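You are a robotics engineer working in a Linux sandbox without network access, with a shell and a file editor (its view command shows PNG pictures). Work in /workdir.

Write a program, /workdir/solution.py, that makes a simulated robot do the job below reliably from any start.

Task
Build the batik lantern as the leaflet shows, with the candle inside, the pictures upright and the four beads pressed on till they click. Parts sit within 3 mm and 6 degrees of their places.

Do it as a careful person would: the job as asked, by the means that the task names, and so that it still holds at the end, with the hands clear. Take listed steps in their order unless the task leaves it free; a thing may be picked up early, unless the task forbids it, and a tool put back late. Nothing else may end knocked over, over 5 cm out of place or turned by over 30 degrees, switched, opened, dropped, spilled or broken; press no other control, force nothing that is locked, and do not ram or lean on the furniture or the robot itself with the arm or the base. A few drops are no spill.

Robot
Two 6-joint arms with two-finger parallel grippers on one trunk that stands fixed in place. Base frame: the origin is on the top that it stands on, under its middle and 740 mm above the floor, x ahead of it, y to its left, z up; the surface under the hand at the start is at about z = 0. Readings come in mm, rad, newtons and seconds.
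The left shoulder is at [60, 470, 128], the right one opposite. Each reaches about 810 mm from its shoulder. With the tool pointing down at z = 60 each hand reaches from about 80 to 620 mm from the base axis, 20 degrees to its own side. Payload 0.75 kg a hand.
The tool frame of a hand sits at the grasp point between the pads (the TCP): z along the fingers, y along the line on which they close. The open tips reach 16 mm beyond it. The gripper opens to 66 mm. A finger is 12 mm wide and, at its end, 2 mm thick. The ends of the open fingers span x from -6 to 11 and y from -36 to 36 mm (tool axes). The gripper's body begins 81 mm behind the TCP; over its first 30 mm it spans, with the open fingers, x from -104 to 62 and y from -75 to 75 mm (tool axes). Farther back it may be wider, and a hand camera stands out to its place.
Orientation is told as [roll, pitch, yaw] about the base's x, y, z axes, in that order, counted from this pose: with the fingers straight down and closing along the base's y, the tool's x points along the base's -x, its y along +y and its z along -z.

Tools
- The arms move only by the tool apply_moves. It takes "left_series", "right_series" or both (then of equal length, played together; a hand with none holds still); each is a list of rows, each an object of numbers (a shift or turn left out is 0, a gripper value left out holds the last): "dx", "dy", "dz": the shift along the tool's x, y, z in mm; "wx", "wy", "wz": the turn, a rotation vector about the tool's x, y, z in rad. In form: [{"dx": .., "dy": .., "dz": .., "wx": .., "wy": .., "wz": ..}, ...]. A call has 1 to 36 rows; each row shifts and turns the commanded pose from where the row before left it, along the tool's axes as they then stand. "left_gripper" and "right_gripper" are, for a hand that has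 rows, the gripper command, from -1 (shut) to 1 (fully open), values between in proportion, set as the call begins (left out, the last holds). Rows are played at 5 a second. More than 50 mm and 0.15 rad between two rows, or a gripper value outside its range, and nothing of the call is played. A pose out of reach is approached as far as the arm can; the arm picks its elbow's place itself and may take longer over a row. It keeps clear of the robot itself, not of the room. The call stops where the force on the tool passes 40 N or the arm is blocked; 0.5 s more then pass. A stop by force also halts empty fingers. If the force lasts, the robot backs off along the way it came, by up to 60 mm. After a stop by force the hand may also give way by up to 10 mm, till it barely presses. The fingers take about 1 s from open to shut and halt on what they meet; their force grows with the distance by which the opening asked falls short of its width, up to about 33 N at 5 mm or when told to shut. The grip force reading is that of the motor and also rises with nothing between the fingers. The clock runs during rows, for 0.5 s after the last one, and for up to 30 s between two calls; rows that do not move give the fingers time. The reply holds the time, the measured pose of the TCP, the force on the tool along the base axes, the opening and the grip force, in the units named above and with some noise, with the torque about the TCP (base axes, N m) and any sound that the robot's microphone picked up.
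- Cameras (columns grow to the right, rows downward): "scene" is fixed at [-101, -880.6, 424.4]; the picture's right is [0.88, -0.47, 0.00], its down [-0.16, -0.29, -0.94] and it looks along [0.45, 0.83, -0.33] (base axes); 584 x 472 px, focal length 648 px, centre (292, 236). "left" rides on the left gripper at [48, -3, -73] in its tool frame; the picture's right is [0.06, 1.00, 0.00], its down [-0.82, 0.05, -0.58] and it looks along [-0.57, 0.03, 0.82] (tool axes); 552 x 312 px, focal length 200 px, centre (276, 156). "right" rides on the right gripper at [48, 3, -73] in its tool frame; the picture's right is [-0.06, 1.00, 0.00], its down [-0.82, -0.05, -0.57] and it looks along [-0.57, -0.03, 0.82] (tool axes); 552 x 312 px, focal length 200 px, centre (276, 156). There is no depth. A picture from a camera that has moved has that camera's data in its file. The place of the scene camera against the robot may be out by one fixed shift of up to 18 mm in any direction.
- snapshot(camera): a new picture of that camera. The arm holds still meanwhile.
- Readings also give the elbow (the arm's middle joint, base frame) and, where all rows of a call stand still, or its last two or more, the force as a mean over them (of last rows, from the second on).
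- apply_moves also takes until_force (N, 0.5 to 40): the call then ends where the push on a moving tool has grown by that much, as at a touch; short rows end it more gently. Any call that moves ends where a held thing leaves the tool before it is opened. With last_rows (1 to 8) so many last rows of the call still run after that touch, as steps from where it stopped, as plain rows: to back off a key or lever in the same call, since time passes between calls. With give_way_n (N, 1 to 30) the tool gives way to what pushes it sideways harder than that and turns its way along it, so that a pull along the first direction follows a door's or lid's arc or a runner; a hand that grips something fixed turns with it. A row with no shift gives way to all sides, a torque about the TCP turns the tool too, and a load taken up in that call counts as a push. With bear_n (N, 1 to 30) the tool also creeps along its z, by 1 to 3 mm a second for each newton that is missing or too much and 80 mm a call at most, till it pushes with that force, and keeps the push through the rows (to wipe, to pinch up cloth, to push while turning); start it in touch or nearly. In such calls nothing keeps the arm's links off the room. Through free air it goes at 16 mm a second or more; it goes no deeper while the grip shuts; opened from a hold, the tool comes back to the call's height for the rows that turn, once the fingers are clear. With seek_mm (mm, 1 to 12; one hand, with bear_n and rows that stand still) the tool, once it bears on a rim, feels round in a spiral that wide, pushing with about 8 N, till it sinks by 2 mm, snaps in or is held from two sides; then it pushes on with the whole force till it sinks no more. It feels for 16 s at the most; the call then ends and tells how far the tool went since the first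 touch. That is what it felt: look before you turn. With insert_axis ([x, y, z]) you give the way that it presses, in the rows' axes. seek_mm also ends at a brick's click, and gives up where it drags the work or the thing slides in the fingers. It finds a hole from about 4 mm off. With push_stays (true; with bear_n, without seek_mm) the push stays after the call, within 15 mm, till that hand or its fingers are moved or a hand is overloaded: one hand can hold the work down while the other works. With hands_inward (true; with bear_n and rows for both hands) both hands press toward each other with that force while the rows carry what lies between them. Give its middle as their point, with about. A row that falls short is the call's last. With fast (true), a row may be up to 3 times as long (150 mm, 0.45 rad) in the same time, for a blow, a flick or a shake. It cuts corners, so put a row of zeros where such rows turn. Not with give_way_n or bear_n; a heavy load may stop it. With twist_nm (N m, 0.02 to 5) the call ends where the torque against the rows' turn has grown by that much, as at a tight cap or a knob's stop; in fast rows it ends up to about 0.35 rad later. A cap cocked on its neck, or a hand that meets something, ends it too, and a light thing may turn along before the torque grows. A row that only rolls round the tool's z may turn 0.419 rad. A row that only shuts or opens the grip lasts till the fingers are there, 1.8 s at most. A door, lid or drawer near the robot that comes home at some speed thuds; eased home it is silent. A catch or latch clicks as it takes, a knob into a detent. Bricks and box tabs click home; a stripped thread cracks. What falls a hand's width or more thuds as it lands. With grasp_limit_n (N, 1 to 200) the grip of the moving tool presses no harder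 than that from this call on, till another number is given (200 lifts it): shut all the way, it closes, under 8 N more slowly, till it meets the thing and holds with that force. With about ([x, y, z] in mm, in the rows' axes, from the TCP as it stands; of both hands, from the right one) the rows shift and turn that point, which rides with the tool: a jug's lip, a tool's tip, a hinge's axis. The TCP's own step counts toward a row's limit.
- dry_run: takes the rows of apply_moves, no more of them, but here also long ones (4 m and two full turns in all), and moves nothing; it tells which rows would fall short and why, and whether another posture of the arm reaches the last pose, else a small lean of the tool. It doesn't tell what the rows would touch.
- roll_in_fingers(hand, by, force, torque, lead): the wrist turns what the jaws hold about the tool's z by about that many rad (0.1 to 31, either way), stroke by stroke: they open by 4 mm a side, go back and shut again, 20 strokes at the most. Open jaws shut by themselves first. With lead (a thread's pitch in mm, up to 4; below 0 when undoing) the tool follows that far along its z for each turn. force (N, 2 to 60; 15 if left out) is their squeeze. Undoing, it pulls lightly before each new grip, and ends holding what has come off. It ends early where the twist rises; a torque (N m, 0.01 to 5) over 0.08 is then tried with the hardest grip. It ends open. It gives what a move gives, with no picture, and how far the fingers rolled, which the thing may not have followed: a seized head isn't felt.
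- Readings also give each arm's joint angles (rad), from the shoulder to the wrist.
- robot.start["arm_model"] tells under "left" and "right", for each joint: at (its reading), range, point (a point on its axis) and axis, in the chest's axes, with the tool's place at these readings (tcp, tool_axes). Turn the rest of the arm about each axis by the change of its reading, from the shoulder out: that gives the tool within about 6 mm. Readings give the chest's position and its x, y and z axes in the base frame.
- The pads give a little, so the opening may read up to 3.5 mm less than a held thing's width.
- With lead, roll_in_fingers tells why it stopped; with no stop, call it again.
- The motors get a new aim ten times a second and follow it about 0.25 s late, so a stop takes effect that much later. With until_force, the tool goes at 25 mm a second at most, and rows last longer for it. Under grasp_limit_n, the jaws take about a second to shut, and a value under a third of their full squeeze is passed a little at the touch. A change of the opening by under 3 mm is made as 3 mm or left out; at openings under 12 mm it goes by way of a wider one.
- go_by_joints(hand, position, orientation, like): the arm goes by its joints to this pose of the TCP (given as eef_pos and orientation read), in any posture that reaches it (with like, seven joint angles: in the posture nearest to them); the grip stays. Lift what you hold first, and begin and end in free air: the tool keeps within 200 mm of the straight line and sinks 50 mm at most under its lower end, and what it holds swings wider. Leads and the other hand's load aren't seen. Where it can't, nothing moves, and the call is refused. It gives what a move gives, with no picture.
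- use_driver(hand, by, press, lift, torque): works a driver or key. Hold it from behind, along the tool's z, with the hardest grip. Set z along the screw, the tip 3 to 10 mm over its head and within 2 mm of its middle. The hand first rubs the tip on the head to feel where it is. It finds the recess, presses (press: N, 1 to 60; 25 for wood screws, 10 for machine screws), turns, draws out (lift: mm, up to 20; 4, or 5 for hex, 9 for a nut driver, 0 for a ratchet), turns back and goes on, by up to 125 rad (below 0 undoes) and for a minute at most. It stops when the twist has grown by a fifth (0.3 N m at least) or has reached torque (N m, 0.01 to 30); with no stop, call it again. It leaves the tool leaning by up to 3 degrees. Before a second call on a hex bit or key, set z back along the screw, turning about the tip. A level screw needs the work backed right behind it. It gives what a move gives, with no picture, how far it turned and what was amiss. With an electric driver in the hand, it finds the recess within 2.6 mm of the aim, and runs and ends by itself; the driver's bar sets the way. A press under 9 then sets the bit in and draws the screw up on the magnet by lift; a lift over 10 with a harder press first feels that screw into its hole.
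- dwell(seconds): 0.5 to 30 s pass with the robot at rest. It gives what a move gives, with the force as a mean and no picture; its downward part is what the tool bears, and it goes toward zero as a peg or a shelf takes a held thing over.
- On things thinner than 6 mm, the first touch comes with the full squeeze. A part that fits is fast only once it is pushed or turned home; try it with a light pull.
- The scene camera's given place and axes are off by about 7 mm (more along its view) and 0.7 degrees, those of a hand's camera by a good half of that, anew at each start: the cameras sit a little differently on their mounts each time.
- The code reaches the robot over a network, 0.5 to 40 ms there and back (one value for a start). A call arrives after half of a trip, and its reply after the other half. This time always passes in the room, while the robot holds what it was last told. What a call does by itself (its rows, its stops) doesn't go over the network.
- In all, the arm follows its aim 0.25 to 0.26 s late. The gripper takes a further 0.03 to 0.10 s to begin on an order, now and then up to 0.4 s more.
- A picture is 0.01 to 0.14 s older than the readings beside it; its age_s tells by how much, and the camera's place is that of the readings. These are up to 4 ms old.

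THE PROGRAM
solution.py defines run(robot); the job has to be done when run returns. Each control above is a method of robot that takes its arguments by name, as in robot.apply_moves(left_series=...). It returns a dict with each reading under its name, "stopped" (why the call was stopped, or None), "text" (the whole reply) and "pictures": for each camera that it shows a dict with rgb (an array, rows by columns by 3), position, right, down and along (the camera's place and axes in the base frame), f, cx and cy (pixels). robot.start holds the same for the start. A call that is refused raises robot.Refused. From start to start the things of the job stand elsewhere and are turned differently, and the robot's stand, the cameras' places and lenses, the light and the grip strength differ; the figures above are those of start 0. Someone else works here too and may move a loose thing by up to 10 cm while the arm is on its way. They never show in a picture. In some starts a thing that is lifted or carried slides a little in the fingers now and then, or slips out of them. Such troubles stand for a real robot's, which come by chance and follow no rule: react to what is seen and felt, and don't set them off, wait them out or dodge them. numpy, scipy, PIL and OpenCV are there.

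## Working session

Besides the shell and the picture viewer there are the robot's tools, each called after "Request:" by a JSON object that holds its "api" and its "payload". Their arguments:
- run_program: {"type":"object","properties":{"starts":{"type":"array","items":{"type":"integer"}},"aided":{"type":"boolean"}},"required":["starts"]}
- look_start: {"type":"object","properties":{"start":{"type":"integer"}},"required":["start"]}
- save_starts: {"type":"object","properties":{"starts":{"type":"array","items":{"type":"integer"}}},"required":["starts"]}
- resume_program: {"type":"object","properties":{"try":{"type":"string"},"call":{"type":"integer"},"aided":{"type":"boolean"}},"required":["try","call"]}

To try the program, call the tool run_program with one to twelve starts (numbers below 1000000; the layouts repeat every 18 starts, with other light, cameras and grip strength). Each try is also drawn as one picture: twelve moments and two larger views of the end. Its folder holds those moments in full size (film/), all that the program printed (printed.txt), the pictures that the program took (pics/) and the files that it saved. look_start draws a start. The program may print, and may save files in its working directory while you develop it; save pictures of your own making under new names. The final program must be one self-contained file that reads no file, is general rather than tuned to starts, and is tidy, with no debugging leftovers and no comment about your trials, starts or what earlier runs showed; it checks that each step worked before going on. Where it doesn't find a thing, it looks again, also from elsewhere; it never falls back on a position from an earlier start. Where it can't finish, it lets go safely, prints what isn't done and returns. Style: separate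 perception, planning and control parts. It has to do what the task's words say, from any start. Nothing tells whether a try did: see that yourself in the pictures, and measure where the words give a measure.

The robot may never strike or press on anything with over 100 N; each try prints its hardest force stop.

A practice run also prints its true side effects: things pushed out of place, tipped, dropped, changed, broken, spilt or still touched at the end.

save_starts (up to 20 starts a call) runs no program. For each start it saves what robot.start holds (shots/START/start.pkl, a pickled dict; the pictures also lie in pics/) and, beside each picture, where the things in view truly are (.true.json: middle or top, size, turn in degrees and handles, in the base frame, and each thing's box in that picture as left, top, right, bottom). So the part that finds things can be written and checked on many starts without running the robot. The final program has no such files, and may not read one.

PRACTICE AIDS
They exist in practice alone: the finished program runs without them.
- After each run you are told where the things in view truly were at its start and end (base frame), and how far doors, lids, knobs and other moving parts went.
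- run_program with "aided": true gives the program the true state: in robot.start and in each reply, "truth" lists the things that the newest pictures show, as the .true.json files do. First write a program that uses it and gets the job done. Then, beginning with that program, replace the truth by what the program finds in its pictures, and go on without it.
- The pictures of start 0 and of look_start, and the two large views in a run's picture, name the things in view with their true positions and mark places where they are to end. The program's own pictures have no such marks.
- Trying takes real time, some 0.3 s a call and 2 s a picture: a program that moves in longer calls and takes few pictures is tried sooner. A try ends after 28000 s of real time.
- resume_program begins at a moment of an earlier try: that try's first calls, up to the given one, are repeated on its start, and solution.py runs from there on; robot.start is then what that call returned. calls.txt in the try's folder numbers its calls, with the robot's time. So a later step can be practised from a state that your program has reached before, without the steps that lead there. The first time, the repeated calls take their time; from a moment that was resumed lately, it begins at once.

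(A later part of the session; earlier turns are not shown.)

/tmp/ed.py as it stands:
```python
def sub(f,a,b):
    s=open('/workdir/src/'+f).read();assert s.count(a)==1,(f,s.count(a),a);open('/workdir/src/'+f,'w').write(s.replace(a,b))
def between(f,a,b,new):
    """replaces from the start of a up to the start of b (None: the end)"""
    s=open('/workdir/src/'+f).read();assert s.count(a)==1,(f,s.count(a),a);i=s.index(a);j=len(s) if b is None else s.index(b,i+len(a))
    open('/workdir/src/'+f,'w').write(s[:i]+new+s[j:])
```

```bash
cd /workdir && cat src/h_plan.py src/h_steps.py
```

```text
# ======================================================================================
# Planning, part 1: where a hand can be, and its ways
# ======================================================================================

ROOM = 22.0
GUARD = (113.0, 22.0, 82.0)    # radius, bottom and top of the drum round its foot that an arm keeps out of


def hand_pose(point, yaw=0.0, tilt=0.0):
    """The hand with its pads at a point; it looks along the yaw, and tilt swings its tips that way."""
    return shift(*point) @ turn(z=yaw) @ turn(y=-tilt) @ TOOL_DOWN @ shift(*-PAD)


@functools.cache
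def hand_points(opening):
    """Points on the outside of the hand, in the tool's axes."""
    points = []
    for z in (16, 10, 3, -5, -14, -24, -34, -44, -56, -68):
        back, front = max(-7 + 0.363 * z, -27), 12 - 0.2 * z + 10 * (z < -40)
        inner, outer = 1.5 - 0.1 * z, min(8.9 - 0.45 * z, 33)
        points += [(x, side * (opening / 2 + y), z) for x in np.linspace(back, front, 4)
                   for y in (inner, outer) for side in (1, -1)]
    points += [(x, y, -81) for x in np.linspace(-104, 62, 13) for y in np.linspace(-75, 75, 12)]
    points += [(x, y, -66) for x in (36, 60) for y in (-14, 0, 14)]
    points += [(x, y, z) for x in (-104, -20, 62) for y in (-75, 0, 75) for z in (-110, -150)]
    points += [(x, y, z) for x, y in circle(55, count=8) for z in (-190, -235)]
    return np.array(points)


def box_points(shape):
    """Points all through the boxes round a shape."""
    grids = [itertools.product(*[np.linspace(a, b, int((b - a) / 14) + 2) for a, b in zip(*box)]) for box in shape.boxes]
    return np.array([point for grid in grids for point in grid])


def clearance(points, obstacles, least=60.0):
    """How near points come to any of the obstacles, if that is less than least."""
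    places = np.array([body.place for body in obstacles]).reshape(-1, 3)
    distances = np.linalg.norm(places - np.clip(places, points.min(0), points.max(0)), axis=1)
    for body, distance in zip(obstacles, distances):
        if distance < body.shape.radius + least:
            least = min(least, distance_to(body, points).min())
    return least


def joint_room(joints):
    return np.minimum(joints - JOINT_LOW, JOINT_HIGH - joints).min()


def strain(linkage, poses):
    """How awkward poses are for an arm: nothing for easy ones, infinite out of reach."""
    worst = 0.0
    for pose in poses:
        joints = linkage.readings_for(pose)
        if joint_room(joints) < 0:
            return np.inf
        worst = max(worst, 8 * max(0.6 - joints[2], 0) ** 2 + 8 * max(0.25 - joint_room(joints), 0)
                    + 3 * max(0.6 - joints[4], 0))
    return worst


def guard_room(linkage, pose, points):
    """How far points of the hand are from the arm's guard, as its motors reckon."""
    if np.linalg.norm(pose[:2, 3] - linkage.shoulder[:2]) > 280:
        return np.inf
    radius, bottom, top = GUARD
    x, y, z = (apply(linkage.pose(linkage.readings_for(pose)), points) - linkage.shoulder * (1, 1, 0)).T
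    return np.max([np.hypot(x, y) - radius, bottom - z, z - top], axis=0).min()


def trouble_at(linkage, pose, rise, opening, obstacles):
    """What speaks against the hand coming to a pose in a straight line; rise leads to where that begins."""
    steps = [shift(*share * rise) @ pose for share in (0, 1 / 3, 1)]
    cost = strain(linkage, steps[::2])
    if cost == np.inf:
        return cost
    wrist = apply(pose, (0, 0, -linkage.lengths[-1]))
    outward = unit((wrist - linkage.shoulder) * (1, 1, 0))
    forearm = [wrist - back * outward + aside * np.cross(outward, UP) for back in (60, 110, 160) for aside in (-50, 50)]
    points = hand_points(opening)
    room = clearance(np.vstack([*[apply(step, points) for step in steps], *forearm]), obstacles, 30)
    guard = min(guard_room(linkage, step, points) for step in steps)
    if room < 1.5 or guard < -4:
        return np.inf
    return cost + 6 / room + 0.25 * max(14 - guard, 0) + 0.06 * pose[:3, 0] @ outward


def raised(linkage, pose, height):
    """A pose lifted to a height and, where that is out of reach, drawn toward the shoulder."""
    pose = shift(z=max(height - pose[2, 3], 0)) @ pose
    inward = unit((linkage.shoulder - pose[:3, 3]) * (1, 1, 0))
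    for _ in range(40):
        if linkage.readings_for(pose)[2] > 0.25:
            break
        pose = shift(*6 * inward) @ pose
    return pose


def detours(linkage, first, last):
    """Lists of poses to pass between two, the shortest first."""
    yield []
    high = max(first[2, 3], last[2, 3])
    for aside in [None, (60, 0), (0, 110), (130, 0), (90, 130), (-60, 0), (0, 220)]:
        for height in np.arange(high, max(high, 330) + 1, 25):
            vias = [raised(linkage, pose, height) for pose in (first, last)]
            if aside:
                middle = linkage.true_pose(sum(map(linkage.readings_for, vias)) / 2)
                middle = shift(aside[0], aside[1] * np.sign(linkage.shoulder[1])) @ middle
                vias.insert(1, raised(linkage, middle, height))
            yield vias


def route(linkage, first, last, points, obstacles):
    """Poses between two by which these points of the hand pass all obstacles."""
    def room_at(pose):
        world = apply(pose, points)
        return min(clearance(world, obstacles), world[:, 2].min(), guard_room(linkage, pose, points) + 6)

    def spare_room(stops):
        for a, b in zip(stops, stops[1:]):
            for joints in np.linspace(a, b, int(np.abs(b - a).max() / 0.04) + 2)[1:]:
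                pose = linkage.true_pose(joints)
                needed = [room - 2 + 0.15 * np.linalg.norm(pose[:2, 3] - end[:2, 3]) + 15 * gap(pose, end)[1]
                          for end, room in ends]
                yield room_at(pose) - min(ROOM, *needed)

    ends = [(pose, room_at(pose)) for pose in (first, last)]
    best, most = None, -ROOM / 2
    for vias in detours(linkage, first, last):
        stops = [linkage.readings_for(pose) for pose in (first, *vias, last)]
        least = np.inf if min(map(joint_room, stops[1:])) >= 0 else -np.inf
        for spare in spare_room(stops):
            least = min(least, spare)
            if least <= most:
                break
        else:
            best, most = vias, least
            if most >= 0:
                break
    if best is None:
        raise Trouble("there is no free way for the arm")
    return best

# ======================================================================================
# Planning, part 2: which hand takes what, how, and where the lantern is built
# ======================================================================================

# The leaflet's steps after the base: each kind of part with its places on the base, in order.
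STEPS = {
    "candle": [shift(z=FLOOR)],
    "post": SOCKETS,
    "flower pane": SLOTS[0::2],
    "fish pane": SLOTS[1::2],
    "roof": [shift(z=FLOOR + POST_SHOULDER)],
    "bead": [shift(*corner, FLOOR + POST_SHOULDER + ROOF_PLATE) for corner in CORNERS],
}
LANTERN = box_shape((-62, -62, 0), (62, 62, 147))
APPROACH = 26.0
AWKWARD = 2.0
CARRYING = 0.4
FAILURE = 0.6


@dataclasses.dataclass
class Handling:
    """How a kind of part is taken and put."""
    holds: list         # poses of the hand in the part's axes
    turns: int          # by how many equal turns the part maps onto itself
    width: float        # between the fingers
    opening: float      # of the fingers as they come and go
    above: float        # how far the fingers must rise to be clear of it
    rim: float          # how far above its place it enters
    feet: np.ndarray    # the points of it that have to meet their holes
    pins: float = 0.0   # how much higher than that it has to pass between pins
    odd: list = ()      # holds that serve only to draw it out of a corner, along the fingers


def holds(points, yaws, tilts):
    return [hand_pose(point, yaw * DEG, tilt * DEG) for point in points for yaw in yaws for tilt in tilts]


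MIDDLE = np.zeros((1, 3))
ODD_TILTS = [-36, -26, -14, 40, 50]
PIN = POST_LENGTH - POST_SHOULDER
PANE_HANDLING = Handling(holds([(0, 0, PANE_HEIGHT - 10)], [0], [6, 12]), 2, 4, 20, 12,
                         POST_SHOULDER + FLOOR - BASE_TOP, ring(rectangle(PANE_WIDTH, 0), 0), pins=PIN)
HANDLING = {
    "base": Handling(holds([(0, 41, 14), (0, -41, 14)], [0], [-12, 0, 12, 24]), 4, 43, 56, 10, 0, MIDDLE),
    "candle": Handling(holds([(0, 0, 21)], [0], [0, 12, 24, 34]), 16, 38, 54, 33, BASE_TOP - FLOOR, MIDDLE,
                       odd=holds([(0, 0, 19)], [0], ODD_TILTS)),
    "post": Handling(holds([(0, 0, 80)], [0, 90, 180, 270], [0, 8, 15]), 1, 20, 34, 58, BASE_TOP - FLOOR,
                     ring(rectangle(14, 14), 0)),
    "flower pane": PANE_HANDLING,
    "fish pane": PANE_HANDLING,
    "roof": Handling(holds([(0, 0, 36)], [0, 22, 45, 68], [0, 10, 20]), 4, 20, 38, 14, PIN, ring(CORNERS, 0),
                     odd=holds([(0, 0, 36)], [0, 22, 45, 68], [-12, 32])),
    "bead": Handling(holds([(0, 0, 11.5)], [0], [0, 12, 24, 34]), 16, 20, 36, 13, PIN - ROOF_PLATE, MIDDLE,
                     odd=holds([(0, 0, 11.5)], [0], ODD_TILTS)),
}


@dataclasses.dataclass
class Move:
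    """A way to bring a part from the pose in which it stands to a place; false if there is none."""
    cost: float = np.inf
    arm: object = None
    part: Body = None
    hold: np.ndarray = None
    pose: np.ndarray = None
    place: np.ndarray = None
    slanted: bool = False

    def __bool__(self):
        return bool(self.cost < np.inf)


def best_of(moves):
    return min(moves, key=lambda move: move.cost, default=Move())


def rise_from(pose, height, slanted=False):
    """The shift that raises a hand by a height, straight up or back along its fingers."""
    return height * (pose[:3, 2] / pose[2, 2] if slanted else UP)


def reach_for(arm, handling, hold, pose, height, obstacles, slanted=False):
    """The least trouble in coming down with a hold to a pose or an equal one, and that pose."""
    poses = np.array(quarter_turns(pose, handling.turns))
    costs = [trouble_at(arm.linkage, hand, rise_from(hand, height + APPROACH, slanted), handling.opening, obstacles)
             for hand in poses @ hold]
    return min(costs) + 0.25 * tilt_of(hold @ TOOL_DOWN), poses[int(np.argmin(costs))]


def moves_to(place, picks, obstacles):
    """For each part's picks, the best move to a place."""
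    puts = {}

    def finish(pick):
        handling, way = HANDLING[pick.part.name], (pick.arm, id(pick.hold))
        if way not in puts:
            puts[way] = reach_for(pick.arm, handling, pick.hold, place, handling.rim + handling.pins, obstacles)
        return dataclasses.replace(pick, cost=pick.cost + puts[way][0], place=puts[way][1])

    return [best_of(map(finish, ways)) for ways in picks]


def pair_up(places, picks, obstacles):
    """Gives places to parts so that all the moves cost least; the moves come in the places' order."""
    table = [moves_to(place, picks, obstacles) for place in places]
    costs = np.minimum([[move.cost for move in row] for row in table], 1e3)
    return [table[place][part] for place, part in zip(*linear_sum_assignment(costs))]


class Planner:
    def __init__(self, arms, bench):
        self.arms, self.bench = arms, bench
        self.failures = []

    def obstacles(self, *spared):
        return [body for body in self.bench.things + self.bench.fixtures if not set(body.chain()) & set(spared)]

    def picks(self, part, more=(), odd=False):
        """The ways in which the arms can take a part, as moves that have no place yet."""
        handling, obstacles, picks = HANDLING[part.name], [*self.obstacles(part), *more], []
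        ways = [(hold, False) for hold in handling.holds] + [(hold, True) for hold in handling.odd if odd]
        for arm, (hold, slanted) in itertools.product(self.arms, ways):
            x, y, _ = part.place - arm.linkage.shoulder
            pose = flat(*part.place[:2], np.arctan2(y, x)) if part.name in ROUND else part.pose
            cost, pose = reach_for(arm, handling, hold, pose, handling.above, obstacles, slanted)
            cost += FAILURE * sum(move.part is part and move.arm is arm and move.hold is hold for move in self.failures)
            picks.append(Move(cost, arm, part, hold, pose, slanted=slanted))
        return list(filter(None, picks))

    def next_move(self, parts, places):
        """The move to the first of these places, chosen so that the other parts can follow."""
        move = pair_up(places, [self.picks(part) for part in parts], self.obstacles(*parts))[0]
        if not move:
            raise Trouble(f"no hand can bring the {parts[0].name} to its place")
        return move

    def station(self):
        """The place for the base at which both racks' parts are most easily put in."""
        base = self.bench.one("base")
        loose = [part for part in self.bench.all("roof", *ROUND) if self.picks(part, odd=True)]
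        fixed = self.obstacles(base, *loose)
        picks = {kind: [self.picks(part) for part in self.bench.all(kind)] for kind in ("flower pane", "fish pane", "post")}
        floors = {kind: sum(best_of(ways).cost + 0.15 for ways in picks[kind]) for kind in picks}
        carry = [self.picks(base)]
        middle = np.mean([arm.linkage.shoulder for arm in self.arms], axis=0)
        grid = itertools.product((140, 125, 155, 170, 190, 115), (-35, -22, -48, -10, -62, 5), range(0, 90, 15))
        best, least = None, np.inf
        for pose in [flat(middle[0] + x, middle[1] + y, yaw * DEG) for x, y, yaw in grid] + [None]:
            cost = sum(floors.values()) + CARRYING * (pose is not None)
            station = base.pose if pose is None else pose
            room = clearance(apply(station, box_points(LANTERN)), fixed)
            cost += 10 / room if room > 8 else np.inf
            cost += CARRYING / 2 * sum(distance_to(Body("lantern", LANTERN, station), part.place) < 70 for part in loose)
            for kind in picks:
                if cost < least and picks[kind]:
                    moves = pair_up([station @ place for place in STEPS[kind]], picks[kind], fixed)
                    cost += sum(move.cost for move in moves) - floors[kind]
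            if cost < least and (pose is None or moves_to(station, carry, fixed)[0]):
                best, least = station, cost
        if best is None:
            raise Trouble("there is no place at which both hands can work on the lantern")
        return best

    def in_the_way(self, part, station):
        """Whether a loose part lies where the lantern will stand, or is hard to take when its turn comes."""
        lantern = Body("lantern", LANTERN, station)
        if clearance(apply(part.pose, box_points(part.shape)), [lantern]) < 14:
            return True
        return best_of(self.picks(part, [] if part.name == "candle" else [lantern])).cost > AWKWARD

    def move_aside(self, part, station):
        """The move that brings a part to a free spot near by."""
        lantern = Body("lantern", LANTERN, station)
        obstacles, picks = [*self.obstacles(part), lantern], self.picks(part, odd=True)
        picks = [pick for pick in picks if pick.cost < best_of(picks).cost + 1]
        spots = [flat(x, y, yaw_of(part.pose)) for x in range(150, 460, 25) for y in range(-375, 376, 25)]
        best = Move()
        for spot in sorted(spots, key=lambda spot: gap(spot, part.pose)[0]) if picks else []:
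            if clearance(apply(spot, box_points(part.shape)), obstacles) > 22 and distance_to(lantern, spot[:3, 3]) > 100:
                best = best_of([best, *moves_to(spot, [picks], obstacles)])
                if best.cost < best_of(picks).cost + 0.55:
                    break
        return best

    def press(self, part, height):
        """The arm and its pose for pressing with shut fingertips on a point above a part's origin."""
        point, obstacles, ways = apply(part.pose, (0, 0, height)), self.obstacles(part), []
        for arm, yaw, tilt in itertools.product(self.arms, range(0, 360, 30), (0, 8)):
            pose = hand_pose(point, yaw * DEG, tilt * DEG) @ shift(*PAD - FINGERTIP)
            stretch = np.linalg.norm(point - arm.linkage.shoulder)
            cost = trouble_at(arm.linkage, pose, APPROACH * UP, 36, obstacles) + 0.1 * tilt + 0.008 * stretch
            ways.append((cost + 0.1 * gap(arm.pose, pose)[1], arm, pose))
        cost, arm, pose = min(ways, key=lambda way: way[0])
        if cost == np.inf:
            raise Trouble(f"no hand can press on the {part.name}")
        return arm, inverse(part.pose) @ pose

    def lookout(self, arm, pose):
        """A pose beside the given one, from which the camera sees past a wide thing in the fingers."""
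        sides = [shift(*side * 140 * unit(pose[:3, 1] * (1, 1, 0))) @ pose for side in (1, -1)]
        points = apply(inverse(arm.pose) @ arm.held.pose, box_points(arm.held.shape))
        obstacles = self.obstacles(arm.held)
        return min(sides, key=lambda side: trouble_at(arm.linkage, side, 0 * UP, 20, obstacles)
                   + 20 / max(clearance(apply(side, points), obstacles), 1e-3))
```

```bash
cd /workdir && cat src/i_arm.py
```

```text
# ======================================================================================
# Control, part 1: one arm
# ======================================================================================

FULL_OPENING = 66.0
ROW_KEYS = ("dx", "dy", "dz", "wx", "wy", "wz")
MOST_ROWS = 36
TOUCHING = -np.inf
FRICTION_BAND = np.array([5, 14, 14, 4.5, 6, 5]) / 1000
FRICTION_BY_LOAD = np.array([0, 25, 0, 0, 0, 0]) / 1000
SMALLEST_STEP = np.array([0.5, 1.2, 1.2, 0.8, 0.8, 1]) / 1000


class Arm:
    """Moves one hand to true poses, allowing for the errors and the friction of its joints."""

    def __init__(self, robot, side):
        self.robot, self.side = robot, side
        self.sign = 1 if side == "left" else -1
        self.linkage = Linkage(robot.start, side)
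        self.seat = Body("seat", local=shift(*PAD))
        self.slack = np.eye(4)
        self.held = None
        self.sounds = []
        self.read(robot.start)
        self.command = self.reading
        self.bias = np.zeros(6)
        picture = robot.start["pictures"][side]
        camera = from_axes([picture["right"], picture["down"], picture["along"]], picture["position"])
        self.mount = inverse(self.reading) @ camera
        self.mount_known = False

    def read(self, reply):
        self.reply = reply
        self.listen(reply)
        self.reading = shift(*reply[self.side + "_eef_pos"])
        self.reading[:3, :3] = Rotation.from_euler("xyz", reply[self.side + "_orientation"]).as_matrix()
        self.reading = self.reading @ TOOL_DOWN
        self.joints = self.linkage.joints(self.reading)
        self.opening = reply[self.side + "_opening"]
        self.correct(self.slack)

    def listen(self, reply):
        if reply.get("heard"):
            self.sounds.append(str(reply["heard"]))

    def correct(self, slack):
        """Sets what the hand is known to be off from the linkage's reckoning, hereabouts."""
        self.slack = slack
        self.hand = self.seat.parent = Body("hand", local=slack @ self.linkage.true_pose(self.joints))

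    @property
    def pose(self):
        return self.hand.local

    @property
    def push(self):
        """The force with which the hand seems to press down, friction included."""
        return self.reply.get(self.side + "_mean force", self.reply[self.side + "_contact_force"])[2]

    @property
    def hold(self):
        """The hand's pose in the axes of what it holds."""
        return inverse(self.held.pose) @ self.pose

    def joints_for(self, pose):
        return self.linkage.readings_for(inverse(self.slack) @ pose)

    def look(self):
        reply = self.robot.snapshot(camera=self.side)
        self.listen(reply)
        return HandView(reply["pictures"][self.side], self.linkage, self.joints, self.hand, self.mount, self.opening)

    def find_mount(self):
        """Measures how the camera sits on the hand from where the fingers show."""
        view = self.look()
        fingers, view.fingers = view.fingers, []
        fit = Fit([view], fingers, {view.camera: spread(4, 4, 0.4, 0.4)}, [], (24, 18, 14, 10, 6, 4, 3, 2))
        if min(map(fit.quality, fingers)) < 0.8:
            return False
        self.mount = view.camera.local
        return True

    def play(self, aims, pause=1, pace=40.0, **options):
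        """Runs the commanded pose through joint angles; tells whether it got to the end."""
        rows = []
        for aim in aims:
            first, last = self.command, self.linkage.pose(aim)
            distance, angle = gap(first, last)
            count = int(max(distance / pace, angle / 0.13)) + 1
            for k in range(count):
                pose = blend(first, last, (k + 1) / count)
                rows.append(dict(zip(ROW_KEYS, to_vector(inverse(self.command) @ pose).tolist())))
                self.command = pose
        rows += [{}] * pause
        for k in range(0, len(rows), MOST_ROWS):
            self.read(self.robot.apply_moves(**{self.side + "_series": rows[k:k + MOST_ROWS]}, **options))
            if self.reply["stopped"] or "out of reach" in self.reply["text"]:
                self.command, self.bias = self.reading, np.zeros(6)
                return False
        return True

    def follow(self, path, pause=2, free_below=np.inf, **options):
        """Goes through joint readings, each joint's aim leading it by as much as its friction takes.

        Where it ends with less than a given push, the hand is free and what it misses is allowed for from then on.
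        """
        before, lead = self.joints, self.linkage.joints(self.command) - self.joints
        origin, moved, aims = self.joints, np.zeros(6, bool), []
        for joints in path:
            step = joints - before
            moves = np.abs(step) > SMALLEST_STEP
            band = FRICTION_BAND + FRICTION_BY_LOAD * np.abs(self.linkage.twists(joints)[1])
            lead = np.where(moves, self.bias + np.sign(step) * band / 2, lead)
            before, moved = np.where(moves, joints, before), moved | moves
            aims.append(before + lead)
        arrived = self.play(aims, pause, **options)
        if arrived and self.push < free_below:
            trust = 1.0 if np.abs(self.joints - origin).max() > 0.1 else 0.7
            self.bias += trust * moved * np.clip(before - self.joints, -0.03, 0.03)
        return arrived

    def swing(self, *poses, **options):
        """Goes to poses by the straight way in joint angles."""
        path = [self.joints]
        for pose in poses:
            goal = self.joints_for(pose)
            path += list(np.linspace(path[-1], goal, int(np.abs(goal - path[-1]).max() / 0.07) + 2)[1:])
        return self.follow(path[1:], **options)

    def slide(self, *poses, step=12.0, **options):
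        """Goes to poses along straight lines."""
        path, first = [], self.pose
        for last in poses:
            distance, angle = gap(first, last)
            count = int(max(distance / step, angle * 200 / step)) + 1
            path += [self.joints_for(blend(first, last, (k + 1) / count)) for k in range(count)]
            first = last
        return self.follow(path, **options)

    def miss(self, pose, points):
        return np.linalg.norm(apply(pose, points) - apply(self.pose, points), axis=-1).max()

    def settle(self, pose, tolerance=1.0, points=(PAD,), tries=6):
        """Nudges the hand till these points of it are within tolerance of where a pose has them."""
        for _ in range(tries):
            if self.miss(pose, points) <= tolerance or not self.slide(pose):
                break
        return self.miss(pose, points) <= tolerance

    def bear(self, pose, enough, steps=22):
        """Strives for a pose inside a thing, and so pushes harder step by step without bending aside."""
        bias = self.bias.copy()
        for _ in range(steps):
            if enough() or not self.slide(pose):
                break
        self.bias = bias
        self.relax()

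    def grip(self, opening, pause=5, **options):
        options[self.side + "_gripper"] = float(np.clip(2 * opening / FULL_OPENING - 1, -1, 1))
        self.play([], pause, **options)

    def relax(self):
        """Takes the push out of the hand, where it stands."""
        self.play([self.joints + self.bias], 2)
```

```bash
cd /workdir && cat src/j_job.py src/k_run.py
```

```text
# ======================================================================================
# Control, part 2: looking, taking, putting and pressing
# ======================================================================================

# Places of the left hand (the right one mirrors them), with its yaw and tilt in degrees.
REST = (270, 440, 280, -90, 0)
SURVEY = [REST, (270, 300, 280, -90, 3), (250, 190, 260, -90, 12), (240, 150, 240, -80, 26), (170, 210, 280, 0, -14),
          (210, 210, 290, 0, -3), (290, 200, 290, 0, 2), (330, 190, 280, 0, 12), (310, 300, 260, 40, 10)]
SECOND_SURVEY = [(400, 420, 230, -40, 10), (400, 280, 230, -70, 14), (330, 130, 230, -60, 22), (260, 150, 230, -130, 8),
                 (190, 250, 230, -150, 0), (240, 320, 230, 70, -8)]
HAND_LEEWAY = spread(1.5, 1.5, 0.4, 0.4)
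PANE_PLAY = np.array([0.4, 0.4, 0.2, 0.5 * DEG, 0.2 * DEG, 0.4 * DEG])
LOOSE = {"post": spread(0.3, 0.2, 0.5, 0.7), "flower pane": PANE_PLAY, "fish pane": PANE_PLAY,
         "candle": spread(0.3, 0.1), "roof": spread(0.8, 0.2, 0.2, 0.6), "bead": spread(0.3, 0.5, 0.3)}
SEAT_LEEWAY = np.array([3, 0.5, 3, 1 * DEG, 4 * DEG, 1.5 * DEG])
BEAD_SEAT_LEEWAY = np.array([3, 0.5, 0.1, 0, 0, 0])
SLIDES = [shift(x, 0, z) @ turn(y=pitch * DEG) for x in (0, -7, 7) for z in (0, -8, 8) for pitch in (0, -12, 12, -24, 24)]
SEEN = 0.45
GONE = 0.25
HOVER = 3.5
AIM = 0.6
SHIFTED = 3.0
FREE_PUSH = (2.5, 5.0)
STRAYED = 1.3
MOST_TRIES = 12
TOUCH = 4.5
SEATED = 4.0
HARDEST_PRESS = 34.0
# Where to aim beside a place, along the hand's x and y, in one attempt after the other.
AIMS = [(0, 0), (0, 0), (0.8, 0), (-0.8, 0), (0, 0.7), (0, -0.7), (1.6, 0), (-1.6, 0), (0, 0)]


def mirrored(arm, x, y, z, yaw, tilt):
    return hand_pose((x, arm.sign * y, z), arm.sign * yaw * DEG, tilt * DEG)


class Worker:
    def __init__(self, robot):
        self.arms = [Arm(robot, "left"), Arm(robot, "right")]
        self.bench = Bench([arm.linkage for arm in self.arms])
        self.planner = Planner(self.arms, self.bench)
        self.seats = {}

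    def travel(self, arm, goal, pause=3):
        points = hand_points(round(arm.opening))
        if arm.held:
            points = np.vstack([points, apply(inverse(arm.hold), box_points(arm.held.shape))])
        arm.correct(np.eye(4))
        vias = route(arm.linkage, arm.pose, goal, points, self.planner.obstacles(arm.held))
        arrived = arm.swing(*vias, goal, pause=pause)
        self.check_grip(arm)
        if not arrived:
            raise Trouble(f"the {arm.side} arm did not get there: {arm.reply['stopped']}")

    def park(self, *arms):
        for arm in arms:
            if arm.miss(mirrored(arm, *REST), [PAD]) > 30:
                self.travel(arm, mirrored(arm, *REST), 1)

    def come(self, arm, goal):
        """Sends the other arm out of the way first."""
        self.park(*[other for other in self.arms if other is not arm])
        self.travel(arm, goal)

    def look_round(self, places):
        views = []
        for arm in self.arms:
            self.park(*self.arms)
            if not arm.held:
                arm.grip(FULL_OPENING, 4)
            for place in places:
                with contextlib.suppress(Trouble):
                    self.travel(arm, mirrored(arm, *place), 4)
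                    arm.mount_known = arm.mount_known or arm.find_mount()
                    views.append(arm.look())
            for view in views:
                if view.linkage is arm.linkage:
                    view.camera.local = arm.mount
        self.park(*self.arms)
        return views

    def survey(self, find):
        """Looks over the table, and once more from other places if something is still missing."""
        views = []
        for places in (SURVEY, SECOND_SURVEY):
            views += self.look_round(places)
            find(views)
            if not self.bench.missing():
                break
        for arm in self.arms:
            arm.correct(np.eye(4))

    def look_at(self, arm, body, reaches=NEAR, view=None):
        """Brings the hand and a standing thing, with all that stands with it, into line with a picture."""
        view, root = view or arm.look(), body.chain()[-1]
        family = self.bench.family(root)
        free = {view.hand: HAND_LEEWAY, root: spread(4, 0, 0, 2 * (root.name not in ROUND)),
                **{member: LOOSE[member.name] for member in family if member is not root}}
        before = {member: member.local for member in free}
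        reckoned = arm.linkage.true_pose(arm.joints)
        fit = Fit([view], family, free, self.bench.things, reaches, {**self.seats, view.hand: reckoned})
        if fit.quality(root) < SEEN:
            for member, local in before.items():
                member.local = local
            raise Lost(f"the {root.name} is not where it was")
        arm.correct(view.hand.local @ inverse(reckoned))
        return fit

    def look_at_seat(self, arm):
        """Measures how the held part sits in the fingers; it may have slid."""
        view, part, before = arm.look(), arm.held, arm.seat.local
        leeway = BEAD_SEAT_LEEWAY if part.name == "bead" else SEAT_LEEWAY
        best = Fit([view], [part], {arm.seat: leeway}, self.bench.things, NEAR).quality(part), arm.seat.local
        for slide in SLIDES if best[0] < GOOD_FIT and part.name != "bead" else []:
            arm.seat.local = before @ slide
            quality = Fit([view], [part], {arm.seat: leeway}, self.bench.things, WIDE).quality(part)
            if quality - 0.1 > best[0]:
                best = quality - 0.1, arm.seat.local
        arm.seat.local = best[1]
        return view

    def check_grip(self, arm):
        part = arm.held
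        if part and abs(arm.opening + 1 - HANDLING[part.name].width) > 3:
            arm.held = None
            self.bench.drop(part)
            raise Lost(f"the {part.name} slipped out of the fingers")

    def take(self, move):
        arm, part, hold = move.arm, move.part, move.hold
        handling = HANDLING[part.name]

        def over(height):
            return shift(*rise_from(part.pose @ hold, height, move.slanted)) @ part.pose @ hold

        part.pose = move.pose
        self.seats.pop(part, None)
        arm.sounds.clear()
        arm.grip(handling.opening, 1)
        self.come(arm, over(handling.above + APPROACH))
        self.look_at(arm, part, WIDE)
        arm.settle(over(handling.above + 4), 2)
        if self.look_at(arm, part).quality(part) < SEEN:
            raise Lost(f"the {part.name} is not where it was")
        arm.slide(over(5))
        arm.settle(over(0), 0.9)
        if arm.miss(over(0), [PAD]) > 4:
            raise Trouble(f"the {arm.side} hand did not get down to the {part.name}")
        beside = to_vector(inverse(arm.pose) @ part.pose @ hold) * (1, 0, 1, 0, 1, 0)
        arm.grip(0, 7)
        if abs(arm.opening + 1 - handling.width) > 3:
            raise Lost(f"the fingers did not close on the {part.name}")
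        self.bench.calibration.release(part)
        arm.held, arm.seat.local = part, from_vector(beside) @ shift(*PAD)
        part.parent, part.local = arm.seat, inverse(hold @ shift(*PAD))
        lift = rise_from(arm.pose, APPROACH + 6, move.slanted)
        arm.slide(shift(*lift) @ arm.pose, step=6, pace=8, free_below=TOUCHING)
        self.check_grip(arm)

    def align(self, arm, mark, aim, tolerance, look=False):
        """Brings the held part to a pose given in the axes of a standing thing; tells whether it got there."""
        part, hold = arm.held, arm.hold

        def off():
            aside, height = offset(part, mark.pose @ aim)
            return max(aside, 0.3 * height)

        for _ in range(12):
            arm.slide(mark.pose @ aim @ arm.hold)
            self.check_grip(arm)
            if look and off() < 1.5 * tolerance:
                self.look_at(arm, mark, view=None if part.name in ROUND else self.look_at_seat(arm))
                if offset(part, arm.pose @ inverse(hold))[0] > SHIFTED:
                    return False
            if off() < tolerance:
                return True
        return False

    def lower(self, arm, place, rim, free_push):
        """Goes straight down till the held part meets something; gives its height over the place."""
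        start, depth = arm.pose, 0.0
        height = arm.held.place[2] - place[2, 3]
        while height > -6 and depth < rim + 45:
            lag = arm.pose[2, 3] + depth - start[2, 3]
            depth += 2 if lag > 1.5 else 6 if height > rim - 5 else np.clip(height - 2, 3, 14)
            guided = lag <= 1.5 and 16 < height < rim - 5
            arrived = arm.slide(shift(z=-depth) @ start, free_below=free_push + 1 if guided else TOUCHING)
            self.check_grip(arm)
            height = arm.held.place[2] - place[2, 3]
            if not arrived or arm.push > free_push + TOUCH:
                break
        return height

    def come_down(self, arm, pose):
        """Sinks through free air; gives the push that the joints' friction feigns on the way down."""
        arm.slide(pose @ arm.hold, free_below=FREE_PUSH[1] + 1)
        self.check_grip(arm)
        return np.clip(arm.push, *FREE_PUSH)

    def let_go(self, arm, parent, local):
        part, handling = arm.held, HANDLING[arm.held.name]
        arm.relax()
        arm.grip(handling.opening)
        arm.held, part.parent, part.local = None, parent, local
        if parent:
            self.seats[part] = local
        arm.slide(shift(z=handling.above + 20) @ arm.pose, free_below=TOUCHING)
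        if self.look_at(arm, part, WIDE).quality(part) < GONE:
            self.bench.drop(part)
            raise Lost(f"the {part.name} did not stay where it was put")

    def set_down(self, arm, place):
        self.come(arm, shift(z=APPROACH) @ place @ arm.hold)
        self.look_at_seat(arm)
        free_push = self.come_down(arm, shift(z=8) @ place)
        if self.lower(arm, place, 5, free_push) > 2 * SEATED:
            raise Trouble(f"the {arm.held.name} met something above the table")
        self.let_go(arm, None, flat(*arm.held.place[:2], yaw_of(arm.held.pose)))

    def try_place(self, arm, mark, aim, rim, pins):
        """Lowers the held part toward a place on a standing thing; gives the height at which it stopped."""
        self.align(arm, mark, shift(z=rim + max(pins + 10, 18)) @ aim, 0.9 if pins else 2)
        free_push = self.come_down(arm, shift(z=rim + 8) @ mark.pose @ aim)
        if not self.align(arm, mark, shift(z=rim + HOVER) @ aim, AIM, arm.held.name != "roof"):
            return None
        return self.lower(arm, mark.pose @ aim, rim, free_push)

    def put_in(self, arm, mark, local, rim, pins=0.0):
        """Puts the held part into its place on a standing thing."""
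        part, aims = arm.held, list(AIMS)
        hides_view = part.name == "roof"
        for attempt in range(MOST_TRIES):
            if hides_view or not attempt:
                above = shift(z=rim + pins + APPROACH) @ mark.pose @ local @ arm.hold
                self.come(arm, self.planner.lookout(arm, above) if hides_view else above)
            self.look_at(arm, mark, WIDE, self.look_at_seat(arm))
            if hides_view:
                arm.slide(shift(z=rim + APPROACH) @ mark.pose @ local @ arm.hold)
            aim = local @ shift(*(arm.hold[:3, :2] @ aims[0]) * (1, 1, 0))
            height = self.try_place(arm, mark, aim, rim, pins)
            if height is not None:
                if height < SEATED + 1.5 * (part.name == "bead"):
                    return self.let_go(arm, mark, local)
                if offset(part, mark.pose @ aim)[0] < STRAYED:
                    aims = aims[1:] + aims[:1]
                if part.name == "bead":
                    arm.seat.pose = shift(z=np.clip(rim - height, -4, 4)) @ arm.seat.pose
            rise = (mark.pose @ local)[2, 3] + rim + pins + 20 - part.place[2]
            arm.slide(shift(z=rise) @ arm.pose, step=8, free_below=TOUCHING)
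            self.check_grip(arm)
        raise Trouble(f"the {part.name} did not go into its place")

    def press(self, bead):
        """Presses on a bead with shut fingertips; tells whether it clicked."""
        arm, hold = self.planner.press(bead, 18)
        arm.grip(HANDLING["bead"].opening, 1)
        self.come(arm, shift(z=16) @ bead.pose @ hold)
        if self.look_at(arm, bead, WIDE).quality(bead) < GONE:
            raise Lost("the bead is not on its pin")
        arm.grip(0, 1)
        arm.settle(shift(z=5) @ bead.pose @ hold, 0.8, [FINGERTIP])
        arm.sounds.clear()
        arm.bear(shift(z=-3.5) @ bead.pose @ hold, lambda: clicked(arm) or arm.push > HARDEST_PRESS)
        arm.slide(shift(z=APPROACH) @ arm.pose, free_below=TOUCHING)
        return clicked(arm)


def offset(part, pose):
    """How far a part's feet are beside, and above or below, where a pose has them."""
    feet = HANDLING[part.name].feet
    error = np.abs(apply(inverse(pose) @ part.pose, feet) - feet)
    return error[:, :2].max(), error[:, 2].max()


def clicked(arm):
    return any("snap" in sound or "click" in sound for sound in arm.sounds)

# ======================================================================================
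# The job
# ======================================================================================

ATTEMPTS = 4


class Job:
    def __init__(self, robot):
        self.worker = Worker(robot)
        self.arms, self.bench, self.planner = self.worker.arms, self.worker.bench, self.worker.planner
        self.move = None
        self.home = None
        self.site = None
        self.built = []
        self.clicked = []

    def persist(self, step, *arguments):
        """Tries a step till it works, putting things in order after each failure."""
        for attempt in range(ATTEMPTS):
            self.move = None
            try:
                return step(*arguments)
            except Trouble as trouble:
                print(f"Trouble: {trouble}.")
                if attempt == ATTEMPTS - 1:
                    raise
                self.recover(isinstance(trouble, Lost))

    def recover(self, lost):
        if self.move and not lost:
            self.planner.failures.append(self.move)
        self.free_hands(lost)

    def free_hands(self, search=False):
        """Lifts empty hands clear, and puts held parts back where they came from."""
        for arm in self.arms:
            if not arm.held and arm.pose[2, 3] < 220:
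                arm.relax()
                if self.move and arm is self.move.arm:
                    arm.grip(max(arm.opening, HANDLING[self.move.part.name].opening))
                    arm.slide(shift(*rise_from(arm.pose, 20, self.move.slanted)) @ arm.pose, free_below=TOUCHING)
                arm.slide(raised(arm.linkage, arm.pose, min(arm.pose[2, 3] + 70, 220)), free_below=TOUCHING)
        if search:
            self.worker.survey(self.bench.find_again)
        for arm in self.arms:
            if arm.held:
                rack, local = self.home
                if rack:
                    self.worker.put_in(arm, rack, local, rack.shape.boxes.max((0, 1))[2] - FLOOR)
                else:
                    self.worker.set_down(arm, local)

    def take(self, move):
        self.move = move
        rack = move.part.parent
        self.home = rack, move.pose if rack is None else inverse(rack.pose) @ move.pose
        self.worker.take(move)

    def make_room(self, station, parts):
        for part in parts:
            move = self.planner.in_the_way(part, station) and self.planner.move_aside(part, station)
            if move:
                self.take(move)
                self.worker.set_down(move.arm, move.place)

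    def place_base(self):
        """Brings the base to where both hands reach it, its first two sockets the farthest from the posts."""
        station, base = self.planner.station(), self.bench.one("base")
        self.make_room(station, self.bench.all("roof", *ROUND))
        if gap(station, base.pose)[0] > 0:
            if clearance(apply(station, box_points(base.shape)), self.planner.obstacles(base)) < 4:
                raise Trouble("the place for the base is not free")
            self.take(self.planner.next_move([base], [station]))
            self.worker.set_down(self.move.arm, self.move.place)
        self.bench.calibration.release(base)
        self.site = base.place
        posts = self.bench.one("post rack").place
        base.local = max(quarter_turns(base.local), key=lambda pose: np.linalg.norm((pose @ SLOTS[0])[:3, 3] - posts))

    def add_part(self, kind, places):
        """Brings a part to the first of these places."""
        base = self.bench.one("base")
        if not self.built and np.linalg.norm(base.place - self.site) > 25:
            self.place_base()
        parts = [part for part in self.bench.all(kind) if part not in self.built]
        if not parts:
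            raise Lost(f"no {kind} was found")
        if kind in ("roof", *ROUND):
            self.make_room(base.pose, parts)
        move = self.planner.next_move(parts, [base.pose @ place for place in places[:len(parts)]])
        local = inverse(base.pose) @ move.place
        self.take(move)
        self.worker.put_in(move.arm, base, local, HANDLING[kind].rim, HANDLING[kind].pins)
        self.built.append(move.part)
        if clicked(move.arm):
            self.clicked.append(move.part)

    def click_home(self, bead):
        if bead not in self.clicked and not self.worker.press(bead):
            raise Trouble("the bead did not click")
        self.clicked.append(bead)

    def build(self):
        for arm in self.arms:
            arm.slide(raised(arm.linkage, arm.pose, 280))
        self.worker.survey(self.bench.survey)
        self.persist(self.place_base)
        for kind, places in STEPS.items():
            for k in range(len(places)):
                self.persist(self.add_part, kind, places[k:])
                if kind == "bead":
                    self.persist(self.click_home, self.built[-1])

    def not_done(self):
        counts = {kind: len(places) - sum(part.name == kind for part in self.built) for kind, places in STEPS.items()}
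        lines = [f"{count} x {kind} not in place" for kind, count in counts.items() if count]
        return lines + ["a bead did not click" for part in self.built if part.name == "bead" and part not in self.clicked]


def run(robot):
    job = Job(robot)
    try:
        job.build()
    except (Trouble, robot.Refused) as trouble:
        print(f"Stopped: {trouble}.")
    for step in (job.free_hands, lambda: job.worker.park(*job.arms)):
        with contextlib.suppress(Trouble, robot.Refused):
            step()
    print("Not done: " + "; ".join(job.not_done()) if job.not_done() else "The lantern is built.")
```

```bash
cd /workdir && cat dev/t37.py dev/ed.py dev/harness.py dev/build.sh dev/stats.py dev/off.py; cat solution.py; ls runs | tail -20; ls /tmp/*.pkl; df -h /workdir | tail -1
```

```text
from t35 import *
import load
D=pickle.load(open('/tmp/panes2.pkl','rb'))
S=[]
for name,rows in D:
    pre=[]
    for r in rows:
        if r[0]=='low':break
        pre.append(r)
    if pre:S.append((name,[(prep(r[1]),r[2],r[4]) for r in pre[:1]+pre[1:][-2:]]))
eq0=Match.equations
def eq_dil(sig):
    def equations(self,moving,width):
        errors,slopes=self.errors(),self.slopes(moving)
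        w=self.trust/(1+(errors/width)**2)/width**2
        if not len(w):return (slopes.T*w)@slopes,(slopes.T*w)@errors
        # outward sign of each edge in the picture
        P=self.view.project(apply(self.body.pose,self.points));Q=self.view.project(apply(self.body.pose,self.points*(1,1.2,1)))
        g=np.clip(((Q-P)*self.normals).sum(1)/np.maximum(np.linalg.norm(Q-P,axis=1),1e-6),-1,1)
        A=np.c_[slopes,g];H=(A.T*w)@A;b=(A.T*w)@errors;H[-1,-1]+=sig**-2
        return H[:-1,:-1]-np.outer(H[:-1,-1],H[-1,:-1])/H[-1,-1],b[:-1]-H[:-1,-1]*b[-1]/H[-1,-1]
    return equations
def ev(tag,lee,fixed,eq):
    Match.equations=eq;R=[]
    for name,looks in S:
        s0=looks[0][1];seat=s0;E=[]
        for (W,a,v,_),_,true in looks:
            a.seat.local=seat
            Fit([v],[a.held],{a.seat:lee},W.bench.things,NEAR,{a.seat:s0} if fixed else None);seat=a.seat.local
            E.append(apply(seat@a.held.local,(0,0,52))-true)
        R.append((round(tilt_of(inverse(a.held.local)@TOOL_DOWN)/DEG),*np.mean(E,0)[[0,2]],to_vector(inverse(s0)@seat)[4]/DEG))
    R=np.array(R);print(tag,*['| t%d mean %s sd %s max %.1f'%(t,R[R[:,0]==t,1:].mean(0),R[R[:,0]==t,1:].std(0),np.abs(R[R[:,0]==t,1]).max()) for t in(6,12)],flush=True)
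L2=np.array([1,0.5,3,1*DEG,1*DEG,1.5*DEG]);L3=np.array([.5,0.5,3,1*DEG,.4*DEG,1.5*DEG])
ev('now',SEAT_LEEWAY,False,eq0)
ev('dil',SEAT_LEEWAY,False,eq_dil(1))
ev('fixed L2',L2,True,eq0)
ev('dil fixed',SEAT_LEEWAY,True,eq_dil(1))
ev('dil fixed L2',L2,True,eq_dil(1))
ev('dil fixed L3',L3,True,eq_dil(1))
def path(f):return '/workdir/src/'+f+('' if f.endswith('.py') else '.py')
def sub(f,a,b):
    s=open(path(f)).read();assert s.count(a)==1,(f,s.count(a),a);open(path(f),'w').write(s.replace(a,b))
def between(f,a,b,new):
    """replaces from the start of a up to the start of b (None: the end)"""
    s=open(path(f)).read();assert s.count(a)==1,(f,s.count(a),a);i=s.index(a);j=len(s) if b is None else s.index(b,i+len(a))
    open(path(f),'w').write(s[:i]+new+s[j:])
"""dev-only: runs the real program with tracing"""
import pickle,time,sys,traceback,copy,os
import load
from load import *
class Rec:
    def __init__(s,robot):s._r=robot;s.start=robot.start;s.items=[('start',{},robot.start)];s.Refused=robot.Refused;s.n=0;s.truth=robot.start.get('truth',[])
    def __getattr__(s,name):
        if name.startswith('_'):raise AttributeError(name)
        def f(**k):
            r=getattr(s._r,name)(**k);s.n+=1;q=dict(r)
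            q['pictures']={c:{**p,'rgb':cv2.imencode('.png',p['rgb'])[1]} for c,p in r.get('pictures',{}).items()};s.items.append((name,k,q))
            if name=='snapshot':s.truth=r.get('truth',[])
            if r.get('heard'):log('HEARD',r['heard'])
            if r.get('stopped'):log('STOPPED',r['stopped'][:150])
            if 'out of reach' in r.get('text',''):log('OUT OF REACH')
            return r
        return f
R=None;F=None;STATES={};JOB=None
def log(*a):print(R.n,*a,file=F,flush=True)
def V(T,d=1):
    v=to_vector(T);return np.r_[v[:3],v[3:]/DEG].round(d).tolist()
NM={'base':'lantern base','roof':'lantern roof','post':'grooved post','bead':'corner bead','candle':'battery candle'}
def true(b):
    c=apply(b.pose,(0,0,b.shape.boxes[:,1,2].max()/2));T=[t for t in R.truth if t['name']==NM.get(b.name,b.name)]
    if not T:return ''
    t=min(T,key=lambda t:np.linalg.norm(c-t['centre']));return 'err%s tilt%s'%((c-t['centre']).round().astype(int).tolist(),t['tilt'])
class Pk(pickle.Pickler):
    def persistent_id(s,o):
        if isinstance(o,Rec):return 'robot'
        if isinstance(o,Calibration):return 'cal'
        if isinstance(o,dict) and 'text' in o and 'stopped' in o:return 'reply'
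        if isinstance(o,Shape):
            for k,v in SHAPES.items():
                if o is v:return k
def wrap_(cls,name,before=None,after=None):
    f=getattr(cls,name)
    def g(self,*a,**k):
        c=before(self,*a,**k) if before else None
        r=f(self,*a,**k)
        if after:after(self,r,c,*a,**k)
        return r
    setattr(cls,name,g)
import io
def state(self,r,c):
    b=io.BytesIO();Pk(b).dump((JOB.arms,JOB.bench,JOB.worker.seats));STATES[R.n]=b.getvalue()
wrap_(Arm,'look',after=state)
def ini(self,r,c,robot):
    global JOB;JOB=self
wrap_(Job,'__init__',after=ini)
wrap_(Worker,'survey',after=lambda s,r,c,f:log('SURVEY missing',s.bench.missing(),[k.name for k in s.bench.fixtures][7:],[(b.name,V(b.pose,0)[:2],true(b)) for b in s.bench.things if b.parent is None],[(a.mount_known,(a.linkage.errors[:6]/DEG).round(1).tolist()) for a in s.arms]))
wrap_(Planner,'station',after=lambda s,r,c:log('STATION',V(r,0)))
wrap_(Worker,'take',lambda s,m:log('TAKE',m.part.name,m.arm.side,'cost %.1f'%m.cost,'tilt %.0f'%(tilt_of(m.hold@TOOL_DOWN)/DEG),V(m.pose,0)[:2],'->',V(m.place,0)[:2]),lambda s,r,c,m:log('  taken',V(m.arm.seat.local),m.arm.opening))
wrap_(Worker,'look_at',lambda s,a,b,*x,**k:inverse(a.pose)@b.pose,lambda s,f,c,a,b,*x,**k:log('    look',b.name,'q %.2f %.2f n %d'%(f.quality(b),f.quality(b.chain()[-1]),f.count(b.chain()[-1])),'moved',V(inverse(c)@inverse(a.pose)@b.pose),true(b)))
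def seat_after(s,v,c,a):
    m=Match(v,a.held,[*s.bench.things,*v.fingers],2);log('    seat',V(a.seat.local),'q %.2f n %d'%(m.support()/(len(m.points)+5),len(m.points)),true(a.held))
wrap_(Worker,'look_at_seat',after=seat_after)
wrap_(Worker,'align',lambda *a:R.n,lambda s,r,c,a,m,aim,*l:len(l)>1 and log('   aligned',r,R.n-c,V(inverse(m.pose@aim)@a.held.pose)))
def low_b(s,a,place,rim,fp):
    s.tr=[];f=a.slide
    def g(*x,**k):
        r=f(*x,**k);s.tr.append((*V(inverse(place)@a.held.pose)[:3],round(a.push,1))) if a.held else 0;return r
    a.slide=g
def low_a(s,r,c,a,place,rim,fp):
    del a.slide;log('   LOWER',a.held.name,'h %.1f'%r,'free %.1f'%fp,s.tr)
_lower=Worker.lower
def lower(s,a,*x):
    low_b(s,a,*x)
    try:r=_lower(s,a,*x)
    except Exception:
        del a.slide;raise
    low_a(s,r,0,a,*x);return r
Worker.lower=lower
wrap_(Worker,'press',lambda s,b:R.n,lambda s,r,c,b:log('  PRESS',r,[(x[2].get('left_mean force',[0]*3)[2],x[2].get('right_mean force',[0]*3)[2]) for x in R.items[c+1:] if x[0]!='snapshot'][-12:]))
def tr(s,lost):log('TROUBLE',traceback.format_exc().strip().split('\n')[-1])
wrap_(Job,'recover',tr)
def go(robot):
    global R,F;R=Rec(robot);F=open('trace.txt','w');t=time.time()
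    try:load.run(R)
    except BaseException:log(traceback.format_exc());raise
    finally:
        log('END',JOB.not_done(),'cpu %d wall %d'%(time.process_time(),time.time()-t));pickle.dump(R.items,open('log.pkl','wb'));pickle.dump(STATES,open('states.pkl','wb'))
#!/bin/bash
# build.sh final | dev
cd /workdir
if [ "$1" = dev ]; then cp dev/x_dev_solution.py solution.py; else
python - <<'PY'
import glob
parts=[open(f).read().strip('\n') for f in sorted(glob.glob('/workdir/src/*.py'))]
open('/workdir/solution.py','w').write('\n\n\n'.join(parts)+'\n')
PY
fi
wc -l solution.py
import sys,glob,re,collections
for f in sorted(glob.glob('/workdir/runs/%s_start*/trace.txt'%sys.argv[1]),key=lambda f:int(f.split('start')[1].split('/')[0])):
    o=[];L=open(f).read().split('\n');qmin=1
    for l in L:
        w=l.split()
        if len(w)<2:continue
        if w[1]=='LOWER':
            h=float(re.search(r' h (\S+)',l)[1]);k=l.split('LOWER ')[1].split(' h ')[0]
            if h>(5.5 if k=='bead' else 4):o.append('%s:miss-%s(%.0f)'%(w[0],k,h))
        if w[1]=='aligned' and w[2]=='False':o.append(w[0]+':shifted')
        if w[1]=='aligned' and int(w[3])>16:o.append(w[0]+':long%s'%w[3])
        if w[1] in('TROUBLE','STOPPED','OUT'):o.append(w[0]+':'+' '.join(w[1:])[:70].replace('TROUBLE load.',''))
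        if w[1]=='HEARD' and w[2]!='snap':o.append(w[0]+':'+w[2])
        if w[1]=='look':
            q=re.search(r'q (\S+) (\S+)',l)
            if float(q[2])<0.6:o.append('%s:q%s'%(w[0],q[2]))
        if w[1]=='seat':
            q=float(re.search(r' q (\S+)',l)[1])
            if q<0.55:o.append('%s:seatq%s'%(w[0],q))
        if w[1]=='END':o.append(' '.join(w[:-4]))
    print(f.split('/')[-2],' | '.join(o))
"""offline access to traced runs"""
from load import *
import io
from sheet import sheet
def V(T,d=1):
    v=to_vector(T);return np.r_[v[:3],v[3:]/DEG].round(d).tolist()
class Run:
    def __init__(s,name):
        s.name=name;s.L=pickle.load(open(f'/workdir/runs/{name}/log.pkl','rb'));s.S=pickle.load(open(f'/workdir/runs/{name}/states.pkl','rb'))
    def rgb(s,n):
        p=next(iter(s.L[n][2]['pictures'].values()));return cv2.imdecode(p['rgb'],1)
    def at(s,n):
        """worker, arm and view as they were just after picture n"""
        n=max(k for k in s.S if k<=n)
        class Un(pickle.Unpickler):
            def persistent_load(u,k):return SHAPES.get(k)
        arms,B,seats=Un(io.BytesIO(s.S[n])).load();side=s.L[n][1]['camera'];a=arms[side=='right']
        B.calibration=Calibration([k.linkage for k in arms])
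        W=Worker.__new__(Worker);W.arms,W.bench,W.seats=arms,B,seats;W.planner=Planner(arms,B)
        v=HandView({**s.L[n][2]['pictures'][side],'rgb':s.rgb(n)},a.linkage,a.joints,a.hand,a.mount,a.opening);v.n=n;v.truth=s.L[n][2].get('truth',[]);a.look=lambda:v
        return W,a,v
def overlay(W,v,bodies,scale=2,crop=None,around=None,half=60):
    ms=[Match(v,b,[*W.bench.things,*v.fingers],2) for b in bodies]
    if around is not None:
        c=v.project(np.array(around,float)).round().astype(int);c=np.clip(c,half,v.size-half);crop=(c[0]-half,c[1]-half,c[0]+half,c[1]+half)
    im=draw(v,ms,scale,crop).copy();cv2.putText(im,str(v.n),(3,14),0,.5,(0,255,255),1);return im
if __name__=='__main__':
    r=Run(sys.argv[1]);ims=[]
    for n in map(int,sys.argv[2:]):
        W,a,v=r.at(n);ims.append(overlay(W,v,W.bench.things,1.4 if False else 2))
    sheet(ims,2,'/workdir/v/a.png',0.7)
import sys
sys.path.insert(0,'/workdir/dev')
from harness import go as run
028_start3
028_start6
028_start7
028_start8
028_start9
029_start14
029_start17
030_start17
031_start14
031_start17
032_start0
033_start0
034_start0
034_start10
034_start11
034_start14
034_start17
034_start3
034_start32
034_start35
/tmp/fr.pkl
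/tmp/panes.pkl
/tmp/panes2.pkl
/dev/vda        252G  4.8G   77G   6% /
```

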